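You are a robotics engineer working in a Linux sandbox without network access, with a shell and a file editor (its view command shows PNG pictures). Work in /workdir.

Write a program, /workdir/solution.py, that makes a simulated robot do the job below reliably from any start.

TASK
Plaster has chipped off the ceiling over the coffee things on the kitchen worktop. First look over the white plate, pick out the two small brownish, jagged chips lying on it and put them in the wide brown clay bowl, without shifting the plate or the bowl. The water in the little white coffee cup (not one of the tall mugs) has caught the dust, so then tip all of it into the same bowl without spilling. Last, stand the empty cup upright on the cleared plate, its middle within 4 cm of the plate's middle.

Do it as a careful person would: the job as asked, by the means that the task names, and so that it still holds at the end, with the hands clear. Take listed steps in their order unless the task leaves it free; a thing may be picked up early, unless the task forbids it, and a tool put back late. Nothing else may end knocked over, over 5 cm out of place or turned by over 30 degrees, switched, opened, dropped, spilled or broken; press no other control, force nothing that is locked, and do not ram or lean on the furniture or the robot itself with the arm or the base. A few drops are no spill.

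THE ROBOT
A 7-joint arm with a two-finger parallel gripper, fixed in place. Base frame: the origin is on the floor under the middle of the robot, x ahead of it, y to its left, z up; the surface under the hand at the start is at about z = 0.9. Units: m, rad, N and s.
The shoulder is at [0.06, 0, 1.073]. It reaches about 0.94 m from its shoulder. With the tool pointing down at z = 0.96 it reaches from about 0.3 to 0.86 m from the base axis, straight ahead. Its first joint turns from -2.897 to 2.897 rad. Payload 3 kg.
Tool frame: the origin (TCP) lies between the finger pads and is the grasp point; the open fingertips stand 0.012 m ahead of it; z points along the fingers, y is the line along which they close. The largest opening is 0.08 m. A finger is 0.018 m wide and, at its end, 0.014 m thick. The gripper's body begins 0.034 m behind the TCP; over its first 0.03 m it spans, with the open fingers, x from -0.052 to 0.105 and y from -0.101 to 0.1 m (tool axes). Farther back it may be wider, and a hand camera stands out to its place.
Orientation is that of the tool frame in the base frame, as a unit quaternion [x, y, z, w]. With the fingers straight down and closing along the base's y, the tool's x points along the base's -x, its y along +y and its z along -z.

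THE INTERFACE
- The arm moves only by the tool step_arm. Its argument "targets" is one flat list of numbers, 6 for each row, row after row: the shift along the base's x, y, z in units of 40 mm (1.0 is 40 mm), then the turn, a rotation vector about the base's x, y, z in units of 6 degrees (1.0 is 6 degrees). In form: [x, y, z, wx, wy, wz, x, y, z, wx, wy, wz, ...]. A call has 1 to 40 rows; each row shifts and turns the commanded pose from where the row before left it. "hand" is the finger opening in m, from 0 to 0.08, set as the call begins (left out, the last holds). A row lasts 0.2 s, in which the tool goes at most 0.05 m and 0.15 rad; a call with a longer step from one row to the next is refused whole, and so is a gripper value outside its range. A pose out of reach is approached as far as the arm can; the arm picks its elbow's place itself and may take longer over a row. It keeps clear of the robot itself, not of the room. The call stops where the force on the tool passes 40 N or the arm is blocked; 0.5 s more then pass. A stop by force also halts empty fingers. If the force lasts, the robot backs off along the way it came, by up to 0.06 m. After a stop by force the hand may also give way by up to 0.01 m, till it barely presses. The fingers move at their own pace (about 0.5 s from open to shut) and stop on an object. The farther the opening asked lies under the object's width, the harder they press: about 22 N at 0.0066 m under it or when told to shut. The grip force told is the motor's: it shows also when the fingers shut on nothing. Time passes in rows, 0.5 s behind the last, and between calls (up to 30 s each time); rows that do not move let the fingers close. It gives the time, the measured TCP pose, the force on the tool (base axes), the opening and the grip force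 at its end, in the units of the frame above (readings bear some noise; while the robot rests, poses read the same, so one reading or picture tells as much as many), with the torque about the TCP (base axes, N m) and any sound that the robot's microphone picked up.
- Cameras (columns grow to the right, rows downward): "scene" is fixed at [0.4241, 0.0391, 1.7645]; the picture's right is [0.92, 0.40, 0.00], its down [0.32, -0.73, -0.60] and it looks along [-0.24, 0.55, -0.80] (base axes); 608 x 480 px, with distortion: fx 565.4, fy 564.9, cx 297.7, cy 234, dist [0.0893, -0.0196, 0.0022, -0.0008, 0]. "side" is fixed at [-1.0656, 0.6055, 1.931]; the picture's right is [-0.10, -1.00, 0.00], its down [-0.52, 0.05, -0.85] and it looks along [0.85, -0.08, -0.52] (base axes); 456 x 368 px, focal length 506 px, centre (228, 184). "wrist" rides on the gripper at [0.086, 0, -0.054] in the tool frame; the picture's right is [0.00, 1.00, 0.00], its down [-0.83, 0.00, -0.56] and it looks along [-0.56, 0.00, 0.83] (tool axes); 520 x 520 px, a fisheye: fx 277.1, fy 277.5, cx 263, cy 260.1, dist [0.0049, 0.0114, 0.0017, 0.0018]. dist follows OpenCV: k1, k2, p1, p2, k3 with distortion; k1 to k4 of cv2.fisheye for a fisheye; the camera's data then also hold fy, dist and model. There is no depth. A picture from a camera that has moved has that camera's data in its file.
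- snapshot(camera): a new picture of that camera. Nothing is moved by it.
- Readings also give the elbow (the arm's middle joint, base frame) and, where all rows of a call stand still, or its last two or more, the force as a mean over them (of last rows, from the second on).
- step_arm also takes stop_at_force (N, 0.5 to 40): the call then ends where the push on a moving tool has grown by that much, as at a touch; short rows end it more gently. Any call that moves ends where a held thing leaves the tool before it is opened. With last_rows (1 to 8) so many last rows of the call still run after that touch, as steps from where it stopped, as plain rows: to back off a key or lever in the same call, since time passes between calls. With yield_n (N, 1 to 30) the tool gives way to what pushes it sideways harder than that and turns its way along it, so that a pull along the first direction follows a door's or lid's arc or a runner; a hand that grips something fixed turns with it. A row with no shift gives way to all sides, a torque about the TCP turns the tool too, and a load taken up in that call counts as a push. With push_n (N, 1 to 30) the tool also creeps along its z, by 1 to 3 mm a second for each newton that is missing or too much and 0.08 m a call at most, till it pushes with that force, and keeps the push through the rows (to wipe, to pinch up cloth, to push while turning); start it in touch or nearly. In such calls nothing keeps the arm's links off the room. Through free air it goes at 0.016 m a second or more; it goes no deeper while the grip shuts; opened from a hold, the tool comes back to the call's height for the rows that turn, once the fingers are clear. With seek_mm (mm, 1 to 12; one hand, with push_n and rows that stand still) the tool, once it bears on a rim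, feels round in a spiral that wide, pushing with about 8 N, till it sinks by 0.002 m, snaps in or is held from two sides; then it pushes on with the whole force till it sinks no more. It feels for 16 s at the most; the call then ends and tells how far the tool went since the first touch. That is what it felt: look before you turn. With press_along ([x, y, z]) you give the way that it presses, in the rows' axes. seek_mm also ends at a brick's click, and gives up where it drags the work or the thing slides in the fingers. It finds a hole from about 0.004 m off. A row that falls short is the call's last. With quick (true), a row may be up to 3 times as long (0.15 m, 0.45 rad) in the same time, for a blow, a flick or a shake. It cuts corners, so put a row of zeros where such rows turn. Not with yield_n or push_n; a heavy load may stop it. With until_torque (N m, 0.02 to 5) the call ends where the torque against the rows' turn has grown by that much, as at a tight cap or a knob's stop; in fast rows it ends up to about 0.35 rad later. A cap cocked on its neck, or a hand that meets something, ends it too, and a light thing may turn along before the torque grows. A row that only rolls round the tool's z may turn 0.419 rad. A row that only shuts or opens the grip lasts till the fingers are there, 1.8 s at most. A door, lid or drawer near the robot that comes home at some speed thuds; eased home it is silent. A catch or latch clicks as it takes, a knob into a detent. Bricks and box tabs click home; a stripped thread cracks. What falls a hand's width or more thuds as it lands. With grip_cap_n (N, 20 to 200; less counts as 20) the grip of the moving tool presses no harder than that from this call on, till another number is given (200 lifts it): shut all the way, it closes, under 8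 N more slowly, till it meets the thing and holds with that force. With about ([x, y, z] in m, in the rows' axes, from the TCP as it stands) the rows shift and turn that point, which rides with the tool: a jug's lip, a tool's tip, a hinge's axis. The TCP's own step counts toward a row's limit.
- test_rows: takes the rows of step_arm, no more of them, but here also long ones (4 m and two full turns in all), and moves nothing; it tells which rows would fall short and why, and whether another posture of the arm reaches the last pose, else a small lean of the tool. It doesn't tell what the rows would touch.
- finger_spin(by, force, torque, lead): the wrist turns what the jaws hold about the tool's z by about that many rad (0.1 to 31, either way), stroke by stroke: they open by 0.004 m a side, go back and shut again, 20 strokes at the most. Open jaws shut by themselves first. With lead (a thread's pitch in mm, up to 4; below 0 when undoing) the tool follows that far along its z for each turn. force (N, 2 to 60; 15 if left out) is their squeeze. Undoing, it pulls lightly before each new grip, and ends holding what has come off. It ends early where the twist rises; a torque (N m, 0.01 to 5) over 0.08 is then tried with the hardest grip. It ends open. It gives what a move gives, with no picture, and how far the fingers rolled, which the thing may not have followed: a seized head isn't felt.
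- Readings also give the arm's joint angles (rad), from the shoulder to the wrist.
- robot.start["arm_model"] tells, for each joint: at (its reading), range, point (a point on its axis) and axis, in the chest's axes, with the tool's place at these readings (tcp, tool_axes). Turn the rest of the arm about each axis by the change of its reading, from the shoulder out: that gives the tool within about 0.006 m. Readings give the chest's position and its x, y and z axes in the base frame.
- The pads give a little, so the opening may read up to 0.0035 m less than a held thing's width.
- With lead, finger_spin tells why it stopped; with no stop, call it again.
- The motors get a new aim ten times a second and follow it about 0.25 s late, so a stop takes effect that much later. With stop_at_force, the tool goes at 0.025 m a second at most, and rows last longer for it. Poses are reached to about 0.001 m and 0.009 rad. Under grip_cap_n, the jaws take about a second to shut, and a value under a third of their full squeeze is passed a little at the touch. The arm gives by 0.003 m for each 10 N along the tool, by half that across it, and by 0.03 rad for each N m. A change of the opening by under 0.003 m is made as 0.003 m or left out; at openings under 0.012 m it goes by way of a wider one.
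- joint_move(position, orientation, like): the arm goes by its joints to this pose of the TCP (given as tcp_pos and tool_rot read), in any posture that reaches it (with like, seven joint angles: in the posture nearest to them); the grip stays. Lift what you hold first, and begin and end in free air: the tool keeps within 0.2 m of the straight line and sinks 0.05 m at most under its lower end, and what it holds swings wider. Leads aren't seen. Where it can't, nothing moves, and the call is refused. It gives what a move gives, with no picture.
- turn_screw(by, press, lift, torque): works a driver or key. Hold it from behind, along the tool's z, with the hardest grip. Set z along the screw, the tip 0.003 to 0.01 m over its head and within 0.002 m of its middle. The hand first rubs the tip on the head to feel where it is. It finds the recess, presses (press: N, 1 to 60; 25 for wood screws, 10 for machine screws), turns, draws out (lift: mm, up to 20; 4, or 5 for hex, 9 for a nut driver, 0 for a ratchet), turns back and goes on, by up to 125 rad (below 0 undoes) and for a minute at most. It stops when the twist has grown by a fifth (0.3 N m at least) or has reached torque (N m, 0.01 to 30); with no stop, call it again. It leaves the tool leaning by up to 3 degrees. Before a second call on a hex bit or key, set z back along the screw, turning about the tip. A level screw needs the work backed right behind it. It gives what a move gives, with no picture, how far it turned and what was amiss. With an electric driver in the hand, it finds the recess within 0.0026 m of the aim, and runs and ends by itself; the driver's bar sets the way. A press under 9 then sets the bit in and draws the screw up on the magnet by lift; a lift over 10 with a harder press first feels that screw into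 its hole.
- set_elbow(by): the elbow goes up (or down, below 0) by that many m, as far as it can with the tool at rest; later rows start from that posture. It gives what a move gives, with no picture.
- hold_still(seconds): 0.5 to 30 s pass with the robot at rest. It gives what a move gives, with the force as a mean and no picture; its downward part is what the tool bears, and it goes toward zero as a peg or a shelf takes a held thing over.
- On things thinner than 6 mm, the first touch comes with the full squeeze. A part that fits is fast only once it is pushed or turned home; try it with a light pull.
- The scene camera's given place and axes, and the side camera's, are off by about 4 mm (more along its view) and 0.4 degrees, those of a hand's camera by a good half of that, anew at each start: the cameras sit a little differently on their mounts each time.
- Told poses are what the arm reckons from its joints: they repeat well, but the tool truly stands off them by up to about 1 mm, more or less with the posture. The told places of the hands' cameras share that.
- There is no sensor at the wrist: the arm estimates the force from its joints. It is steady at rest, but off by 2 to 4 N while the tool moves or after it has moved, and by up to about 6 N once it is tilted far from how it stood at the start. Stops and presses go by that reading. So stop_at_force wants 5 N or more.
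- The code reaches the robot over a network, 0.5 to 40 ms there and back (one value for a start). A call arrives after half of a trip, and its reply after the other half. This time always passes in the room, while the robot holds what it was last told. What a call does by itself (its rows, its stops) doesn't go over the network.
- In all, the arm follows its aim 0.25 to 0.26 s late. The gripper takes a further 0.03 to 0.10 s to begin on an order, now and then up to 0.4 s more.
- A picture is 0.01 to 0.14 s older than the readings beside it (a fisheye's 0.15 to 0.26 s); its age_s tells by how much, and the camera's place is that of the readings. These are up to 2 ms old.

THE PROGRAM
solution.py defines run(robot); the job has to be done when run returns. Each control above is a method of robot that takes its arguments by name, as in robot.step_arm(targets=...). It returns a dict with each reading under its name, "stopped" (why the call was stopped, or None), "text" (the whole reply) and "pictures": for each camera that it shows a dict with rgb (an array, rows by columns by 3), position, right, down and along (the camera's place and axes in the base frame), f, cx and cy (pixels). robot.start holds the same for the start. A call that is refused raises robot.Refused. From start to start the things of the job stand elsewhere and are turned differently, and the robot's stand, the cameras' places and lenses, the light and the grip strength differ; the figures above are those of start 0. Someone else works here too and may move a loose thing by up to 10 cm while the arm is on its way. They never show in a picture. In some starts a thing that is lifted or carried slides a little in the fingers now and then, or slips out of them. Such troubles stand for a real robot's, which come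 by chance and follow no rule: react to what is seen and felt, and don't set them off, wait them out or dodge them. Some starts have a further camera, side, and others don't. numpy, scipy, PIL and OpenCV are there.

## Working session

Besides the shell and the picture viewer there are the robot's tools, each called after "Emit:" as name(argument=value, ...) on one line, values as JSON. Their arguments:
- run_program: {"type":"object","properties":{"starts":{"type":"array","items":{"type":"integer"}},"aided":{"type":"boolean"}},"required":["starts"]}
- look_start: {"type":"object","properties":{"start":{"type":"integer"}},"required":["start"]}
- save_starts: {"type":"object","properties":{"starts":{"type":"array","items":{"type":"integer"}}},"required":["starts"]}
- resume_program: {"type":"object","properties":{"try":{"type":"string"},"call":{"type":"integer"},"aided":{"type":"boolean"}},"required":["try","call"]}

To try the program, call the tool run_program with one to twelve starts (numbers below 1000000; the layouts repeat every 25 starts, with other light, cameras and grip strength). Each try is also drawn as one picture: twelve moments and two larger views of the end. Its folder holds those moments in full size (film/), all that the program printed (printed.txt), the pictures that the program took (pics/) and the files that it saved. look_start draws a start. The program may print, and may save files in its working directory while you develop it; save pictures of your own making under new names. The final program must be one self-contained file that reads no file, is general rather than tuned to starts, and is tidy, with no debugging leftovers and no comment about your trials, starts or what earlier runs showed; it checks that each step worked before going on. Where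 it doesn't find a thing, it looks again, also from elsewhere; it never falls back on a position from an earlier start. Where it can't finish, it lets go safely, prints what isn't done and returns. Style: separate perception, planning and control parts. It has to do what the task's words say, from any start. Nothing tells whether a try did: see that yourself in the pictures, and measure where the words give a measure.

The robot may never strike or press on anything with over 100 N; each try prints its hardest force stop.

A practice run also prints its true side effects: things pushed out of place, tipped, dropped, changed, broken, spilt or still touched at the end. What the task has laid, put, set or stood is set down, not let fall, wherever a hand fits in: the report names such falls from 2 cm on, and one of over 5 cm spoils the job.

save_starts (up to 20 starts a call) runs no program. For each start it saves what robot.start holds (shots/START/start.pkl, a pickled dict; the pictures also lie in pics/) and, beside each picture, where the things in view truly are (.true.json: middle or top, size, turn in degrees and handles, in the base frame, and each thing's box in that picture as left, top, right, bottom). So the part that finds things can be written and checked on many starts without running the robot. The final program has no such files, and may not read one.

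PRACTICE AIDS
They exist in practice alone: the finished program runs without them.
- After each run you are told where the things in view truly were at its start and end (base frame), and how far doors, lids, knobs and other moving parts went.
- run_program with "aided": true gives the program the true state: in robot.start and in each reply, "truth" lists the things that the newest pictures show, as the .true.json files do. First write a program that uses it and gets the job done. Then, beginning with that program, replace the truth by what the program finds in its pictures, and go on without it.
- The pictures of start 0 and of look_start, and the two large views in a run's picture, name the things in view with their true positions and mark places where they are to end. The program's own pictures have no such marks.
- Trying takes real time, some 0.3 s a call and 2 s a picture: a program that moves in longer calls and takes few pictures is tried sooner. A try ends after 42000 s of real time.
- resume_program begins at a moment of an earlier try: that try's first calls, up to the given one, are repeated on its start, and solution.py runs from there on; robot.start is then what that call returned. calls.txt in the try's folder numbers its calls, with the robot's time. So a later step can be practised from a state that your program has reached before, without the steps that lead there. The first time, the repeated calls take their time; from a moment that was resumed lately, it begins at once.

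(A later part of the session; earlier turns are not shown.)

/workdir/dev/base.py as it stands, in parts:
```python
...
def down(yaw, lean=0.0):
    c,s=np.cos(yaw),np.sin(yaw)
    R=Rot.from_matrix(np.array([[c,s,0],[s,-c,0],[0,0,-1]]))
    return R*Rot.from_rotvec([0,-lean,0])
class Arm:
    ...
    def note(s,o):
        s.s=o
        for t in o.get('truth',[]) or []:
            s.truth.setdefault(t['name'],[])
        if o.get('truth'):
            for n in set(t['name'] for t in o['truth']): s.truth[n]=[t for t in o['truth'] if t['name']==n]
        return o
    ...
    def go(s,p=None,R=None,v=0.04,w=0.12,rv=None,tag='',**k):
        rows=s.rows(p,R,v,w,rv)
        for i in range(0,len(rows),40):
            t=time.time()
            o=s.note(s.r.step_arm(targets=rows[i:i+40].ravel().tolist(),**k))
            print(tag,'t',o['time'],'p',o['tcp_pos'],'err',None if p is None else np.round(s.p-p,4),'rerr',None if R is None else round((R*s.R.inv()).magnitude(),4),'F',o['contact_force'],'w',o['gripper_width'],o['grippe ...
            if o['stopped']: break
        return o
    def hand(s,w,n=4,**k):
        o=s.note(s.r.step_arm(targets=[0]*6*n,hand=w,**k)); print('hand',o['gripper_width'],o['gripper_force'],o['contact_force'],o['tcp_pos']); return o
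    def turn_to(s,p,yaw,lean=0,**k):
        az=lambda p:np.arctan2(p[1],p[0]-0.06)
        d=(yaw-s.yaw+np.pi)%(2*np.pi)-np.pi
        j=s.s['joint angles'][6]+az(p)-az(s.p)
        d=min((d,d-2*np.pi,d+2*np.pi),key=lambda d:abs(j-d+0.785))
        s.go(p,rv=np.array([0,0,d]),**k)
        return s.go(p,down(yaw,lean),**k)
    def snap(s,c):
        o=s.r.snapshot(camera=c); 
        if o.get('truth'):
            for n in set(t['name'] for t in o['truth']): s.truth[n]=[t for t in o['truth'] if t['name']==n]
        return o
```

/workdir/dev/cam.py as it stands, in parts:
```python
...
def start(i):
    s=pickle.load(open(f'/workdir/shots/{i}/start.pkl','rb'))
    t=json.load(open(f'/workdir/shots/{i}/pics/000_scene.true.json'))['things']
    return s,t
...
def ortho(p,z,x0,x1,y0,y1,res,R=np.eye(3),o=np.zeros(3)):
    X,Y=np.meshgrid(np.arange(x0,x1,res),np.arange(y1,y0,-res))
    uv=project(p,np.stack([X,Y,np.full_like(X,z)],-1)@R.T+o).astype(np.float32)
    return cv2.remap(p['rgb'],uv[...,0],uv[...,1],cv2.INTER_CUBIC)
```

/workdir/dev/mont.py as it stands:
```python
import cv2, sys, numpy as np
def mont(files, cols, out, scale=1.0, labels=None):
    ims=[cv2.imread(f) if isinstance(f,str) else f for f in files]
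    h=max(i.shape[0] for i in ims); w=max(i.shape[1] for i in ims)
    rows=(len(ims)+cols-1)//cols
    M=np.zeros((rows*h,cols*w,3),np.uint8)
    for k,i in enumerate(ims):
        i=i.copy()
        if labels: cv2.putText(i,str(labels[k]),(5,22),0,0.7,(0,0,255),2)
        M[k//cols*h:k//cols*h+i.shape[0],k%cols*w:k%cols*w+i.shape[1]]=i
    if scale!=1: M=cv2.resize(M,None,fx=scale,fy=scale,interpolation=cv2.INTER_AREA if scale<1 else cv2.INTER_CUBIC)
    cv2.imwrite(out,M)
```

```bash
cd /workdir; ls runs runs/003_start0 runs/003_start0/pics | head -60; grep -v "^{'" runs/003_start0/printed.txt | cut -c1-260 | head -100; head -12 runs/003_start0/calls.txt | cut -c1-200
```

```text
runs:
003_start0

runs/003_start0:
calls.txt
film
film.png
pics
printed.txt
solution.py

runs/003_start0/pics:
000_scene.json
000_scene.png
000_side.json
000_side.png
000_wrist.json
000_wrist.png
003_wrist.json
003_wrist.png
008_wrist.json
008_wrist.png
010_wrist.json
010_wrist.png
015_wrist.json
015_wrist.png
017_wrist.json
017_wrist.png
019_wrist.json
019_wrist.png
023_scene.json
023_scene.png
025_wrist.json
025_wrist.png
027_wrist.json
027_wrist.png
031_wrist.json
031_wrist.png
033_wrist.json
033_wrist.png
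038_wrist.json
038_wrist.png
040_wrist.json
040_wrist.png
042_wrist.json
042_wrist.png
046_scene.json
046_scene.png
048_wrist.json
048_wrist.png
050_wrist.json
050_wrist.png
 t 3.3 p [0.2401, 0.5302, 1.0996] err [ 0.0001  0.0002 -0.0004] rerr None F [0.4, -0.5, 0.1] w 0.0799 0.1 q [1.166, 0.016, 0.077, 1.974, 0.0, 1.152, 1.244] stop None [] 3.7
 t 4.8 p [0.2402, 0.5302, 1.0995] err [ 0.0002  0.0002 -0.0005] rerr 0.0035 F [0.9, -0.2, -0.3] w 0.0799 0.0 q [1.166, 0.017, 0.077, 1.974, 0.0, 1.154, 1.244] stop None [] 1.6
time: 4.8
tcp_pos: [0.2402, 0.5302, 1.0995]
tool_rot: [0.001, 1.0, -0.001, -0.001]
contact_force: [0.9, -0.2, -0.3]
moment: [0.04, 0.07, -0.1]
gripper_width: 0.0799
gripper_force: 0.0
joint angles: [1.166, 0.017, 0.077, 1.974, 0.0, 1.154, 1.244]
elbow: [0.0888, 0.0831, 1.3877]
joints allow a turn about the tool's z of: [0.698, -4.887]
chest position: [0.0001, -0.0001, 1.0731]
chest axes: [[1.0, 0.0, 0.0], [0.0, 1.0, 0.0], [0.0, 0.0, 1.0]]
dict_keys(['stopped', 'text', 'time', 'tcp_pos', 'tool_rot', 'contact_force', 'moment', 'gripper_width', 'gripper_force', 'joint angles', 'elbow', "joints allow a turn about the tool's z of", 'chest position', 'chest axes', 'truth', 'pictures'])
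taken dict_keys(['stopped', 'text', 'taken', 'truth', 'pictures'])
would fall short: row 1, 2 (row 1: the arm is stretched; short by 0.183 m and 0.0 rad; no clear posture reaches the last pose from here)
 t 6.2 p [0.1781, 0.511, 0.9701] err [-0.0009  0.      0.0001] rerr None F [0.7, 0.3, 0.5] w 0.04 0.2 q [1.197, 0.065, 0.147, 2.272, -0.014, 0.806, 1.347] stop None [] 1.6
 t 6.9 p [0.1798, 0.5105, 0.9699] err [ 0.0008 -0.0005 -0.0001] rerr 0.004 F [0.4, -0.2, 0.5] w 0.04 0.0 q [1.196, 0.063, 0.145, 2.272, -0.012, 0.806, 1.353] stop None [] 1.3
 t 7.7 p [0.1794, 0.5115, 0.9313] err [0.0004 0.0005 0.0013] rerr 0.002 F [0.5, 0.0, 0.5] w 0.04 0.1 q [1.194, 0.136, 0.148, 2.295, -0.031, 0.712, 1.367] stop None [] 1.1
 t 9.6 p [0.1793, 0.5115, 0.9222] err [0.0003 0.0005 0.0172] rerr 0.0028 F [0.8, -1.0, 2.5] w 0.04 0.0 q [1.272, 0.152, 0.068, 2.299, -0.016, 0.691, 1.356] stop stopped in row 7: the force on the tool changed by as much as was asked; the commanded pose now lie
time: 9.6
tcp_pos: [0.1793, 0.5115, 0.9222]
tool_rot: [0.001, 1.0, -0.001, 0.0]
contact_force: [0.8, -1.0, 2.5]
moment: [0.19, 0.12, -0.15]
gripper_width: 0.04
gripper_force: 0.0
joint angles: [1.272, 0.152, 0.068, 2.299, -0.016, 0.691, 1.356]
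elbow: [0.0921, 0.125, 1.3729]
joints allow a turn about the tool's z of: [0.698, -5.061]
chest position: [0.0001, -0.0001, 1.0731]
chest axes: [[1.0, 0.0, 0.0], [0.0, 1.0, 0.0], [0.0, 0.0, 1.0]]
stopped in row 7: the force on the tool changed by as much as was asked; the commanded pose now lies on the row's line, as far along as the tool got
 t 10.3 p [0.1791, 0.5116, 0.9247] err [-0.0002  0.0001  0.0005] rerr None F [0.1, -1.2, -0.7] w 0.04 0.0 q [1.272, 0.147, 0.07, 2.299, -0.016, 0.696, 1.356] stop None [] 1.1
hand 0.0 17.2 [-0.5, -1.3, 4.8] [0.1791, 0.5118, 0.9266]
 t 13.6 p [0.1788, 0.5102, 1.0179] err [-0.0002 -0.0008 -0.0021] rerr None F [0.1, -0.3, -1.0] w 0.0 17.3 q [1.255, -0.01, 0.087, 2.225, 0.002, 0.927, 1.344] stop None [] 1.8
 t 15.8 p [0.4819, 0.5318, 1.0206] err [ 0.0009 -0.0002  0.0006] rerr 0.004 F [0.5, 0.0, -1.2] w 0.0 17.3 q [0.993, 0.447, -0.112, 1.583, 0.058, 1.117, 0.867] stop None [] 2.6
 t 17.1 p [0.4801, 0.5326, 0.9397] err [-0.0009  0.0006 -0.0003] rerr 0.0066 F [1.6, -0.9, 0.0] w 0.0 17.5 q [0.988, 0.529, -0.099, 1.672, 0.058, 0.941, 0.871] stop None [] 1.6
 t 18.5 p [0.4812, 0.5325, 0.9326] err [ 0.0002  0.0005 -0.0004] rerr 0.0085 F [0.5, -1.2, 1.8] w 0.0 17.1 q [0.983, 0.543, -0.094, 1.665, 0.061, 0.941, 0.859] stop None [] 1.6
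hand 0.04 0.1 [0.4, -1.2, 1.8] [0.4812, 0.5325, 0.9327]
 t 21.2 p [0.481, 0.5313, 1.0195] err [ 0.     -0.0007 -0.0005] rerr None F [0.6, -0.6, -0.6] w 0.04 0.0 q [0.977, 0.445, -0.093, 1.587, 0.045, 1.117, 0.867] stop None [] 1.3
 t 23.2 p [0.24, 0.5502, 0.9699] err [ 0.      0.0002 -0.0001] rerr None F [2.2, -1.4, 0.2] w 0.04 0.2 q [1.204, 0.209, 0.052, 2.073, -0.019, 0.86, 1.255] stop None [] 2.3
 t 24.0 p [0.2401, 0.55, 0.97] err [0.0001 0.     0.    ] rerr 0.004 F [1.7, -0.6, -0.4] w 0.04 0.0 q [1.203, 0.209, 0.052, 2.072, -0.016, 0.862, 1.251] stop None [] 0.9
 t 24.9 p [0.2398, 0.5505, 0.9305] err [-0.0002  0.0005  0.0005] rerr 0.0064 F [0.1, -1.0, 1.3] w 0.04 0.1 q [1.197, 0.272, 0.058, 2.1, -0.017, 0.771, 1.244] stop None [] 1.2
 t 26.8 p [0.2405, 0.5503, 0.9228] err [0.0005 0.0003 0.0178] rerr 0.0054 F [1.7, -1.9, 2.1] w 0.0399 0.1 q [1.239, 0.284, 0.016, 2.103, -0.002, 0.752, 1.234] stop stopped in row 7: the force on the tool changed by as much as was asked; the commanded pose now 
time: 26.8
tcp_pos: [0.2405, 0.5503, 0.9228]
tool_rot: [-0.011, 1.0, 0.001, -0.001]
contact_force: [1.7, -1.9, 2.1]
moment: [0.15, 0.0, -0.18]
gripper_width: 0.0399
gripper_force: 0.1
joint angles: [1.239, 0.284, 0.016, 2.103, -0.002, 0.752, 1.234]
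elbow: [0.1139, 0.1589, 1.3531]
joints allow a turn about the tool's z of: [0.873, -5.411]
chest position: [0.0001, -0.0001, 1.0731]
chest axes: [[1.0, 0.0, 0.0], [0.0, 1.0, 0.0], [0.0, 0.0, 1.0]]
stopped in row 7: the force on the tool changed by as much as was asked; the commanded pose now lies on the row's line, as far along as the tool got
 t 27.6 p [0.24, 0.5501, 0.9246] err [-0.0005 -0.0002 -0.0002] rerr None F [0.6, -1.0, 0.8] w 0.04 0.1 q [1.239, 0.281, 0.016, 2.101, -0.002, 0.759, 1.234] stop None [] 1.3
hand 0.0 17.0 [0.6, -1.1, 1.9] [0.24, 0.5502, 0.9256]
 t 30.7 p [0.2402, 0.5496, 1.0192] err [ 0.0002 -0.0004 -0.0008] rerr None F [0.7, -0.5, -1.1] w 0.0 16.8 q [1.225, 0.141, 0.03, 2.026, -0.002, 0.974, 1.234] stop None [] 1.8
 t 32.6 p [0.481, 0.5318, 1.0198] err [ 0.     -0.0002 -0.0002] rerr 0.0032 F [-1.4, 0.1, -0.2] w 0.0 17.5 q [0.958, 0.442, -0.07, 1.59, 0.035, 1.11, 0.864] stop None [] 2.7
 t 33.6 p [0.4809, 0.5327, 0.9406] err [-0.0001  0.0007  0.0006] rerr 0.0066 F [0.7, -0.9, 1.3] w 0.0 17.2 q [0.955, 0.531, -0.061, 1.663, 0.031, 0.949, 0.869] stop None [] 1.3
 t 35.0 p [0.4804, 0.5314, 0.9324] err [-0.0006 -0.0006 -0.0006] rerr 0.0066 F [0.2, -0.9, 1.7] w 0.0 17.0 q [0.955, 0.538, -0.059, 1.674, 0.031, 0.934, 0.869] stop None [] 1.7
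hand 0.04 0.0 [0.8, -1.1, 0.8] [0.4805, 0.5313, 0.9325]
 t 37.7 p [0.4808, 0.5319, 1.0192] err [-0.0002 -0.0001 -0.0008] rerr None F [0.5, -0.7, -0.4] w 0.04 0.1 q [0.946, 0.44, -0.054, 1.593, 0.028, 1.107, 0.869] stop None [] 1.3
1 3.3 s step_arm
2 4.8 s step_arm
3 4.8 s snapshot
4 4.9 s test_rows
5 6.2 s step_arm
6 6.9 s step_arm
7 7.0 s snapshot
8 7.7 s step_arm
9 7.8 s snapshot
10 9.6 s step_arm
11 10.3 s step_arm
12 12.5 s step_arm
```

```bash
cd /workdir; python3 - <<'E'
import sys; sys.path.insert(0,'dev')
from mont import mont
d='runs/003_start0/pics/'
n=['003_wrist','008_wrist','010_wrist','015_wrist','017_wrist','019_wrist','033_wrist','038_wrist']
mont([d+x+'.png' for x in n],4,'v/a.png',labels=n,scale=0.95)
E
```

```text
(no output)
```

View /workdir/v/a.png

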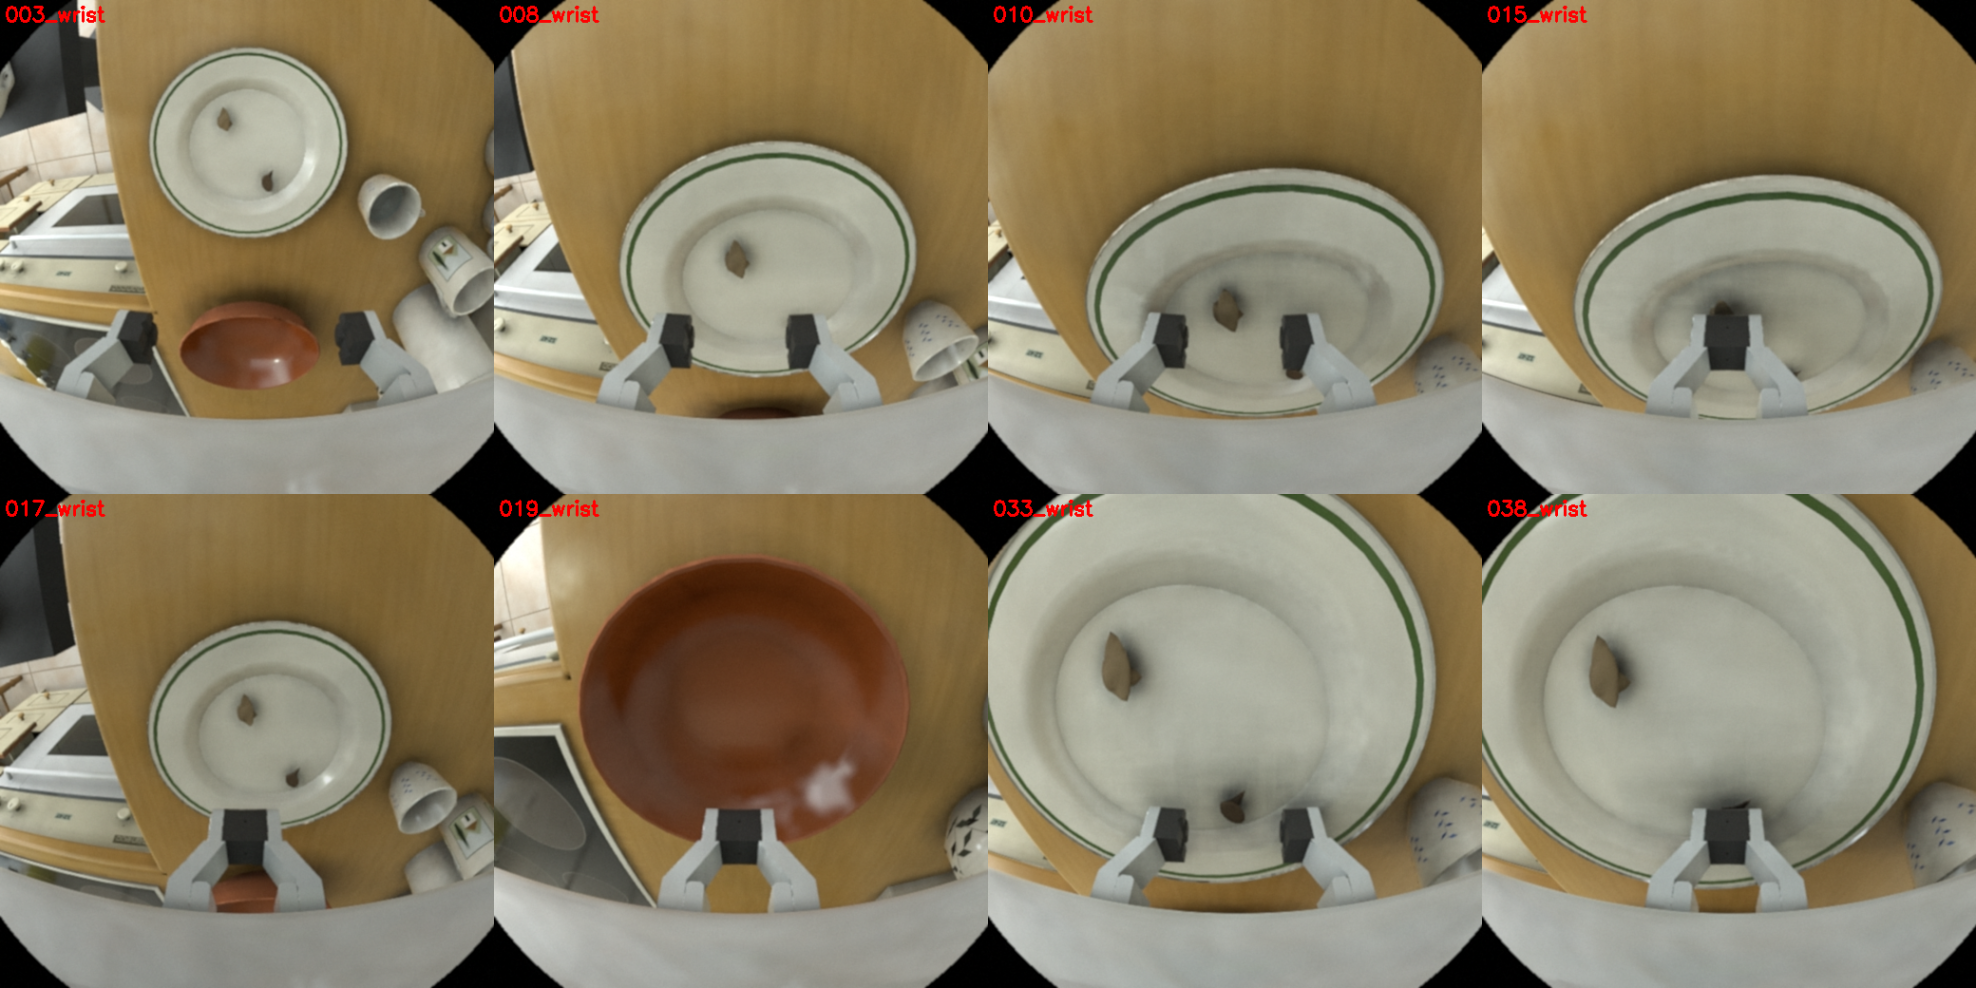

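```bash
cd /workdir; cat >> dev/cam.py <<'E'
def load(path):
    p=json.load(open(path+'.json')); p['rgb']=cv2.imread(path+'.png')[...,::-1].copy(); return p
E
python3 - <<'E'
import sys; sys.path.insert(0,'dev')
from cam import *
from mont import mont
d='runs/003_start0/pics/'
ims=[];L=[]
for n in ['003','008','017','010','031','033']:
    p=load(d+n+'_wrist')
    im=ortho(p,0.907,0.135,0.285,0.455,0.605,0.00025)[...,::-1].copy()
    im=np.clip((im.astype(float)-40)*1.5,0,255).astype(np.uint8)
    for r in (0.04,0.05,0.06,0.07): cv2.circle(im,(300,300),int(r/0.00025),(255,0,0),1)
    for c in ([0.179,0.511],[0.24,0.55]): cv2.circle(im,(int((c[0]-.135)/.00025),int((.605-c[1])/.00025)),2,(0,0,255),-1)
    ims.append(im);L.append(n+str(np.round(p['position'],3)))
mont(ims,3,'v/a.png',labels=L)
E
```

```text
(no output)
```

View /workdir/v/a.png

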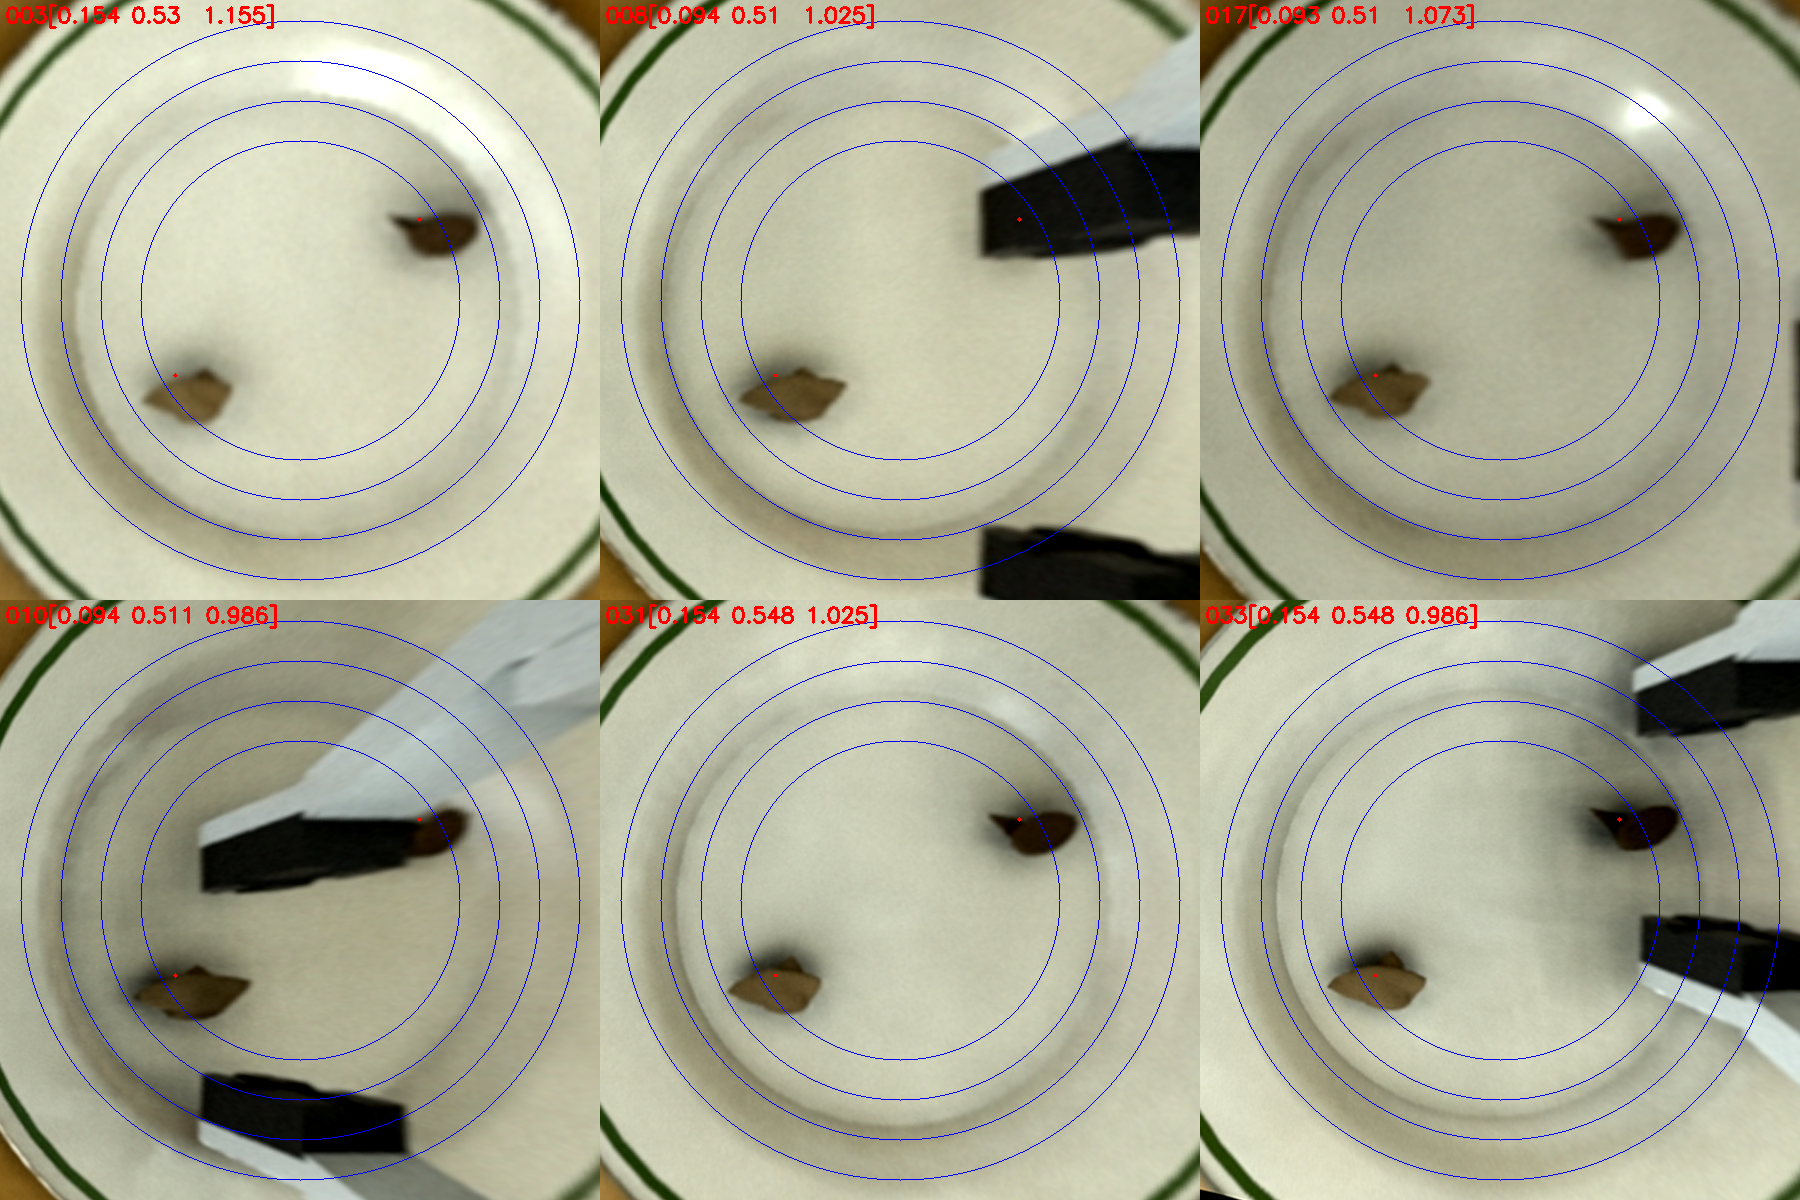

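```bash
cd /workdir; cat > dev/kin.py <<'E'
import numpy as np
from scipy.spatial.transform import Rotation as Rot
class Kin:
    def __init__(s,st):
        m=st['arm_model']; s.q0=np.array(m['at']); s.lim=np.array(m['range']); c=np.array(st['chest position'])
        s.pt=np.array(m['point'])+c; s.ax=np.array(m['axis']); s.ax/=np.linalg.norm(s.ax,axis=1,keepdims=True)
        s.tcp=np.array(m['tcp'])+c; s.R0=Rot.from_matrix(np.array(m['tool_axes']).T).as_matrix()
    def fk(s,q):
        R=np.eye(3);t=np.zeros(3);P=[];A=[]
        Rs=Rot.from_rotvec(s.ax*(q-s.q0)[:,None]).as_matrix()
        for i in range(7):
            P.append(R@s.pt[i]+t);A.append(R@s.ax[i])
            t=t+R@(s.pt[i]-Rs[i]@s.pt[i]);R=R@Rs[i]
        return R@s.tcp+t,R@s.R0,np.array(P),np.array(A)
    def ik(s,q,p,R,n=12,k=0.0):
        q=q.copy()
        for _ in range(n):
            x,Rx,P,A=s.fk(q); J=np.vstack([np.cross(A,x-P).T,A.T*0.3])
            e=np.r_[p-x,Rot.from_matrix(R@Rx.T).as_rotvec()*0.3]
            Ji=J.T@np.linalg.inv(J@J.T+1e-4*np.eye(6))
            u=(q-s.lim.mean(1))/(np.ptp(s.lim,axis=1)/2)
            q=np.clip(q+np.clip(Ji@e-(np.eye(7)-Ji@J)@(k*u**5),-.3,.3),s.lim[:,0],s.lim[:,1])
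        return q,np.linalg.norm(e)
E
python3 - <<'E'
import sys; sys.path.insert(0,'dev')
from cam import *; from kin import *; from base import down
s,t=start(0); K=Kin(s)
print(K.fk(np.array([1.166, 0.017, 0.077, 1.974, 0.0, 1.154, 1.244]))[0])
for bo in ([0.43,0.47],[0.481,0.532],[0.554,0.584],[0.829,0.078],[0.657,0.021]):
  rad=np.arctan2(bo[1],bo[0]-0.06); print(bo,np.hypot(bo[1],bo[0]-0.06))
  for rel in (90,120,150,180,210,240,270):
    pd=rad+np.radians(rel); yaw=pd+np.pi; d=np.array([np.cos(pd),np.sin(pd),0]); axis=np.cross([0,0,1],d)
    relx=(np.degrees(yaw-rad)-45)%360+45
    q=np.array([rad,0.4,0,1.6,0,1.1,1.7-np.radians(relx-83)])
    p=np.r_[bo,1.02]-0.03*d
    q,e=K.ik(q,p,down(yaw,np.radians(15)).as_matrix(),30); em=e; mm=9
    for th in np.radians(np.arange(5,116,5)):
        q,e=K.ik(q,p,(Rot.from_rotvec(axis*th)*down(yaw,np.radians(15))).as_matrix(),6,0.3); em=max(em,e); mm=min(mm,np.minimum(q-K.lim[:,0],K.lim[:,1]-q).min())
    P=K.fk(q)[2]
    print('  ',rel,'err %.3f margin %.2f'%(em,mm),np.round(q,2),'elbow',np.round(P[3],2),'wrist',np.round(P[5],2))
print(down(0,0.3).as_matrix())
E
```

```text
[0.24027126 0.52946656 1.09911425]
[0.43, 0.47] 0.5981638571495272
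   90 err 0.000 margin 1.09 [ 1.29  0.63 -0.06  1.78 -1.42  1.89 -0.74] elbow [0.14 0.24 1.28] wrist [0.25 0.54 1.05]
   120 err 0.000 margin 0.89 [ 1.28  0.41 -0.09  2.14 -1.84  1.56 -0.57] elbow [0.13 0.19 1.33] wrist [0.24 0.45 1.06]
   150 err 0.000 margin 0.43 [ 1.18  0.27 -0.11  2.35 -2.43  1.32 -0.32] elbow [0.13 0.15 1.36] wrist [0.27 0.37 1.07]
   180 err 0.343 margin 0.00 [ 2.11  1.61 -1.28  2.5   0.44 -0.58 -1.76] elbow [-0.03  0.31  1.04] wrist [0.34 0.23 0.96]
   210 err 0.130 margin 0.00 [-0.55  1.73  1.49  2.   -2.73 -0.01 -2.54] elbow [ 0.37 -0.09  1.02] wrist [0.49 0.28 1.  ]
   240 err 0.027 margin 0.02 [ 0.96  0.43 -0.37  2.15  1.96  1.71  0.61] elbow [0.2  0.15 1.33] wrist [0.45 0.28 1.06]
   270 err 0.000 margin 0.32 [ 0.67  0.63 -0.11  1.78  1.48  1.97  0.73] elbow [0.26 0.15 1.28] wrist [0.54 0.31 1.05]
[0.481, 0.532] 0.6784283307763613
   90 err 0.000 margin 0.87 [ 1.39  0.86 -0.28  1.44 -1.35  1.78 -0.9 ] elbow [0.13 0.28 1.22] wrist [0.29 0.59 1.04]
   120 err 0.000 margin 1.11 [ 1.47  0.62 -0.38  1.84 -1.75  1.37 -0.64] elbow [0.12 0.24 1.29] wrist [0.29 0.51 1.05]
   150 err 0.000 margin 0.51 [ 1.47  0.49 -0.47  2.05 -2.36  1.12 -0.27] elbow [0.12 0.21 1.32] wrist [0.31 0.44 1.07]
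   180 err 0.126 margin 0.00 [ 0.39  0.44  0.52  2.15 -2.86  1.12 -0.18] elbow [0.23 0.11 1.33] wrist [0.37 0.37 1.07]
   210 err 0.154 margin 0.00 [-0.28  1.73  1.61  1.71 -2.6  -0.07 -2.66] elbow [ 0.38 -0.01  1.03] wrist [0.52 0.36 1.04]
   240 err 0.012 margin 0.08 [ 0.8   0.59 -0.17  1.86  1.96  1.59  0.69] elbow [0.24 0.17 1.29] wrist [0.5  0.34 1.05]
   270 err 0.000 margin 0.38 [ 0.62  0.84 -0.02  1.43  1.53  1.91  0.89] elbow [0.3  0.17 1.22] wrist [0.58 0.36 1.04]
[0.554, 0.584] 0.7649130669559777
   90 err 0.000 margin 0.48 [ 1.32  1.25 -0.46  0.81 -1.22  1.72 -1.18] elbow [0.18 0.3  1.1 ] wrist [0.36 0.64 1.02]
   120 err 0.036 margin 0.17 [ 1.45  0.89 -0.53  1.46 -1.6   1.21 -0.77] elbow [0.14 0.28 1.22] wrist [0.36 0.56 1.05]
   150 err 0.198 margin 0.25 [ 1.59  0.84 -0.78  1.66 -2.17  0.82 -0.22] elbow [0.11 0.27 1.24] wrist [0.38 0.5  1.07]
   180 err 1.348 margin 0.00 [ 2.38  1.43  2.64  0.1   1.15  2.96 -2.75] elbow [-0.19  0.18  1.19] wrist [-0.46  0.46  1.21]
   210 err 0.198 margin 0.00 [ 0.04  1.69  1.3   1.26 -1.77 -0.47 -2.98] elbow [0.37 0.09 1.01] wrist [0.54 0.43 0.9 ]
   240 err 0.044 margin 0.00 [0.6  0.81 0.09 1.47 1.86 1.41 0.8 ] elbow [0.29 0.17 1.23] wrist [0.56 0.39 1.04]
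   270 err 0.000 margin 0.42 [0.54 1.21 0.17 0.8  1.47 1.82 1.16] elbow [0.33 0.18 1.11] wrist [0.64 0.41 1.02]
[0.829, 0.078] 0.7729456643257661
   90 err 0.000 margin 0.40 [ 0.54  1.33 -0.54  0.69 -1.15  1.71 -1.23] elbow [0.36 0.13 1.08] wrist [0.73 0.25 1.01]
   120 err 0.484 margin 0.00 [ 0.13  1.73 -0.13  0.1  -1.39  1.29 -2.15] elbow [0.36 0.03 0.94] wrist [0.75 0.09 0.92]
   150 err 0.243 margin 0.23 [ 0.92  0.97 -0.96  1.6  -2.07  0.7  -0.17] elbow [0.29 0.19 1.21] wrist [0.65 0.14 1.07]
   180 err 0.302 margin 0.00 [-0.06  0.63  0.19  1.74 -2.86  0.95 -0.09] elbow [ 0.31 -0.    1.28] wrist [0.64 0.05 1.07]
   210 err 0.242 margin 0.00 [-0.67  1.62  1.2   1.18 -1.7  -0.55 -2.93] elbow [ 0.35 -0.13  1.03] wrist [ 0.71 -0.03  0.9 ]
   240 err 0.061 margin 0.00 [-0.17  0.84  0.1   1.43  1.86  1.4   0.82] elbow [ 0.35 -0.04  1.22] wrist [ 0.7  -0.06  1.04]
   270 err 0.000 margin 0.43 [-0.22  1.29  0.2   0.68  1.46  1.81  1.21] elbow [ 0.38 -0.06  1.08] wrist [ 0.76 -0.11  1.01]
[0.657, 0.021] 0.5973692325521963
   90 err 0.000 margin 1.09 [ 0.52  0.64 -0.19  1.79 -1.36  1.84 -0.74] elbow [0.29 0.11 1.28] wrist [0.59 0.2  1.05]
   120 err 0.000 margin 0.88 [ 0.53  0.42 -0.22  2.14 -1.81  1.52 -0.56] elbow [0.24 0.09 1.33] wrist [0.52 0.15 1.06]
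   150 err 0.000 margin 0.44 [ 0.39  0.27 -0.19  2.35 -2.42  1.31 -0.3 ] elbow [0.22 0.05 1.36] wrist [0.48 0.09 1.07]
   180 err 0.329 margin 0.00 [ 1.25  1.71 -1.31  2.48  0.46 -0.58 -1.66] elbow [0.23 0.27 1.01] wrist [ 0.43 -0.07  0.97]
   210 err 0.130 margin 0.00 [-1.42  1.73  1.49  2.   -2.73 -0.01 -2.54] elbow [ 0.19 -0.3   1.02] wrist [ 0.55 -0.15  1.  ]
   240 err 0.027 margin 0.03 [ 0.27  0.47 -0.57  2.16  2.01  1.78  0.63] elbow [0.27 0.01 1.32] wrist [ 0.52 -0.12  1.05]
   270 err 0.000 margin 0.32 [-0.14  0.64 -0.19  1.78  1.51  2.    0.73] elbow [ 0.31 -0.05  1.28] wrist [ 0.61 -0.17  1.05]
[[ 0.95533649  0.         -0.29552021]
 [ 0.         -1.         -0.        ]
 [-0.29552021  0.         -0.95533649]]
```

```bash
cd /workdir; cat > dev/e2.py <<'E'
def run(robot):
    a=Arm(robot); T=a.truth
    pl=np.array(T['side plate'][0]['centre']); bo=np.array(T['clay bowl'][0]['centre']); cup=T['coffee cup'][0]
    a.turn_to([pl[0],pl[1],0.95],np.pi,hand=0.0)
    for r in (0,0.04,0.048,0.056):
        p=[pl[0],pl[1]-r*0+0,0.93]; p[0]+=r*0.5; p[1]-=r*0.866
        a.go(p,down(np.pi+np.radians(-60)))
        a.go([p[0],p[1],0.91],v=0.001,stop_at_force=5,tag='PROBE %.3f'%r)
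        o=a.note(robot.hold_still(seconds=0.5)); print('  rest',o['tcp_pos'],o['contact_force'])
        a.go(p)
    a.snap('wrist')
    for p,yaw in (([0.180,0.509],195),([0.243,0.549],195)):
        yaw=np.radians(yaw)
        a.go([a.p[0],a.p[1],0.95])
        a.turn_to([p[0],p[1],0.95],yaw,hand=0.024); a.snap('wrist')
        a.go([p[0],p[1],0.928],down(yaw)); a.snap('wrist')
        o=a.go([p[0],p[1],0.91],down(yaw),v=0.001,stop_at_force=5,tag='TOUCH')
        a.snap('wrist')
        a.hand(0.0,grip_cap_n=20,n=6); a.snap('wrist')
        a.go([p[0],p[1],1.02]); a.snap('wrist')
        a.go([bo[0],bo[1],1.02],down(yaw)); 
        a.go([bo[0],bo[1],0.94],down(yaw))
        o=a.go([bo[0],bo[1],0.915],down(yaw),v=0.002,stop_at_force=5,tag='BOWL'); a.snap('scene')
        a.go(a.p+[0,0,0.002])
        a.hand(0.03); a.snap('wrist')
        a.go([bo[0],bo[1],1.02]); a.snap('wrist')
        print([c['centre'] for c in a.truth['plaster flake']])
    h=np.radians(cup['yaw']); c=np.array(cup['centre'])-0.011*np.array([np.cos(h),np.sin(h),0])
    yaw=h-np.radians(50); lean=np.radians(10)
    a.turn_to([pl[0],pl[1],1.05],yaw,hand=0.08);a.snap('wrist')
    a.go([c[0]-0.06*np.cos(yaw),c[1]-0.06*np.sin(yaw),1.04],down(yaw));a.snap('wrist')
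    a.go([c[0],c[1],1.02],down(yaw,lean));a.snap('wrist')
    a.go([c[0],c[1],0.975],down(yaw,lean));a.snap('wrist')
    a.go([c[0],c[1],0.939],down(yaw,lean),v=0.005,stop_at_force=6);a.snap('wrist');a.snap('scene')
    a.hand(0.0,grip_cap_n=30,n=6);a.snap('wrist')
    a.go([c[0],c[1],1.03],v=0.01);a.snap('wrist');a.snap('scene')
    print(a.truth['coffee cup'])
E
cat dev/base.py dev/e2.py > solution.py
```

```text
(no output)
```

Emit:
run_program(starts=[0], aided=true)

```text
start 0: the program ran to its end; ended at 88 s after 78 calls; force stops 0; side effects: bowl was pushed out of place; plate was pushed out of place; cup is still touched; bowl is still touched; flake does not stay where it was left; picture: runs/004_start0/film.png
truly, at the start (base frame, m): plaster flake middle [0.179, 0.511, 0.91], turned 0.0 degrees; clay bowl middle [0.481, 0.532, 0.931], turned 97.0 degrees; plaster flake middle [0.24, 0.55, 0.91], turned 1.0 degrees; coffee cup middle [0.254, 0.681, 0.926], turned 84.0 degrees; side plate middle [0.21, 0.53, 0.908], turned 0.0 degrees; cleaning cloth middle [-0.14, 0.579, 0.905], its own corners [[-0.184, 0.525, 0.903], [-0.179, 0.523, 0.905], [-0.177, 0.524, 0.906], [-0.182, 0.527, 0.909]], 27% lying open
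truly, at the end (base frame, m): plaster flake middle [0.313, 0.561, 0.934], turned 8.0 degrees; clay bowl middle [0.299, 0.582, 0.972], turned 105.0 degrees; plaster flake middle [0.178, 0.54, 0.91], turned 13.0 degrees; coffee cup middle [0.253, 0.681, 1.01], turned 71.0 degrees; side plate middle [0.147, 0.511, 0.908], turned 15.0 degrees; mug middle [0.346, 0.808, 0.947], turned 10.0 degrees; mug middle [0.175, 0.881, 0.947], turned 80.0 degrees; mug middle [0.275, 0.899, 0.947], turned -20.0 degrees; crock lid middle [0.455, 0.83, 1.086], turned 0.0 degrees; storage crock middle [0.455, 0.83, 0.985], turned 0.0 degrees; cream pot middle [0.025, 0.815, 0.933], turned 0.0 degrees; mug middle [0.069, 0.903, 0.947], turned 170.0 degrees; cinnamon jar middle [0.01, 0.935, 0.944], turned 0.0 degrees; jug lid middle [0.63, 0.86, 1.043], turned 0.0 degrees; patterned jug middle [0.615, 0.855, 0.962], turned -160.0 degrees; cleaning cloth middle [-0.14, 0.579, 0.905], its own corners [[-0.184, 0.525, 0.903], [-0.179, 0.523, 0.905], [-0.177, 0.524, 0.906], [-0.182, 0.527, 0.909]], 27% lying open
truly, parts that move: programme dial turns from 0 (shut) to 300 (open) degrees: 0 at the start, 0 to 0 on the way, 0 at the end; spin speed dial turns from 0 (shut) to 120 (open) degrees: 60 at the start, 60 to 60 on the way, 60 at the end; oven timer dial turns from 0 (shut) to 270 (open) degrees: -0 at the start, -0 to -0 on the way, -0 at the end; half load button slides from 0 (shut) to 4 (open) mm: -0 at the start, -0 to -0 on the way, -0 at the end; washer start button slides from 0 (shut) to 4 (open) mm: -0 at the start, -0 to -0 on the way, -0 at the end
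0002 -0.0001 -0.0006] rerr 0.0068 F [-0.7, -0.8, -0.1] w 0.0 17.2 q [1.59, 0.616, -0.874, 1.569, 0.492, 1.192, 0.365] stop None [] 2.2
 t 58.7 p [0.4808, 0.5313, 0.9402] err [-0.0002 -0.0007  0.0002] rerr 0.0083 F [0.7, -1.4, 0.7] w 0.0 17.6 q [1.571, 0.703, -0.822, 1.648, 0.583, 1.044, 0.302] stop None [] 1.2
BOWL t 61.9 p [0.4805, 0.5333, 0.9155] err [-0.0005  0.0013  0.0005] rerr 0.0073 F [0.2, -0.9, 0.5] w 0.0 17.9 q [1.553, 0.74, -0.796, 1.649, 0.595, 1.011, 0.3] stop None [] 3.9
 t 62.6 p [0.4805, 0.5333, 0.918] err [0.     0.     0.0005] rerr None F [0.6, -1.2, -0.6] w 0.0 17.0 q [1.555, 0.737, -0.798, 1.648, 0.593, 1.014, 0.302] stop None [] 1.0
hand 0.03 0.1 [1.2, -0.6, -1.4] [0.4806, 0.5333, 0.918]
 t 65.4 p [0.4813, 0.5314, 1.0194] err [ 0.0003 -0.0006 -0.0006] rerr None F [-0.2, 0.2, 0.7] w 0.03 0.0 q [1.593, 0.62, -0.883, 1.566, 0.499, 1.199, 0.354] stop None [] 1.5
[[0.313, 0.56, 0.908]]
 t 71.7 p [0.2082, 0.5315, 1.0509] err [-0.0018  0.0015  0.0009] rerr None F [1.9, 0.3, 0.0] w 0.0799 0.0 q [1.682, 0.031, -0.387, 2.087, 0.019, 1.019, -2.449] stop None [] 7.4
 t 72.6 p [0.2105, 0.53, 1.0503] err [0.0005 0.     0.0003] rerr 0.0023 F [0.3, -0.2, 0.4] w 0.0799 0.0 q [1.681, 0.033, -0.389, 2.086, 0.012, 1.026, -2.447] stop None [] 1.4
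 t 73.8 p [0.2034, 0.6374, 1.0409] err [0.0003 0.0009 0.0009] rerr 0.003 F [0.0, -1.3, -0.1] w 0.0799 0.1 q [1.724, 0.375, -0.435, 1.677, 0.171, 1.131, -2.489] stop None [] 1.6
 t 74.9 p [0.2525, 0.6691, 1.0192] err [-0.0004 -0.001  -0.0008] rerr 0.0044 F [0.7, -0.9, -0.3] w 0.0799 0.1 q [1.525, 0.635, -0.374, 1.299, 0.319, 1.398, -2.613] stop None [] 1.7
 t 75.9 p [0.2525, 0.6705, 0.976] err [-0.0004  0.0004  0.001 ] rerr 0.0067 F [-0.5, 0.1, 1.6] w 0.0799 0.1 q [1.543, 0.672, -0.387, 1.358, 0.354, 1.307, -2.641] stop None [] 1.3
 t 78.4 p [0.253, 0.67, 0.9402] err [ 0.0001 -0.0001  0.0012] rerr 0.0081 F [0.2, -1.1, 2.4] w 0.0799 0.7 q [1.527, 0.71, -0.361, 1.384, 0.363, 1.251, -2.651] stop stopped in row 8: the force on the tool changed by as much as was asked; the commanded pose now lies on the row's line, as far along as the tool got [] 3.3
hand 0.0687 22.3 [0.4, 0.1, 6.2] [0.253, 0.6695, 0.9434]
 t 87.4 p [0.2532, 0.671, 1.0246] err [ 0.0003  0.0009 -0.0054] rerr None F [1.6, -0.7, -7.3] w 0.0617 22.0 q [1.499, 0.628, -0.342, 1.292, 0.318, 1.4, -2.606] stop None [] 5.0
[{'name': 'coffee cup', 'centre': [0.253, 0.681, 1.01], 'size': [0.081, 0.059, 0.052], 'yaw': 71.0, 'tilt': 3, 'foot_top_z': [0.981, 1.039]}]
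```

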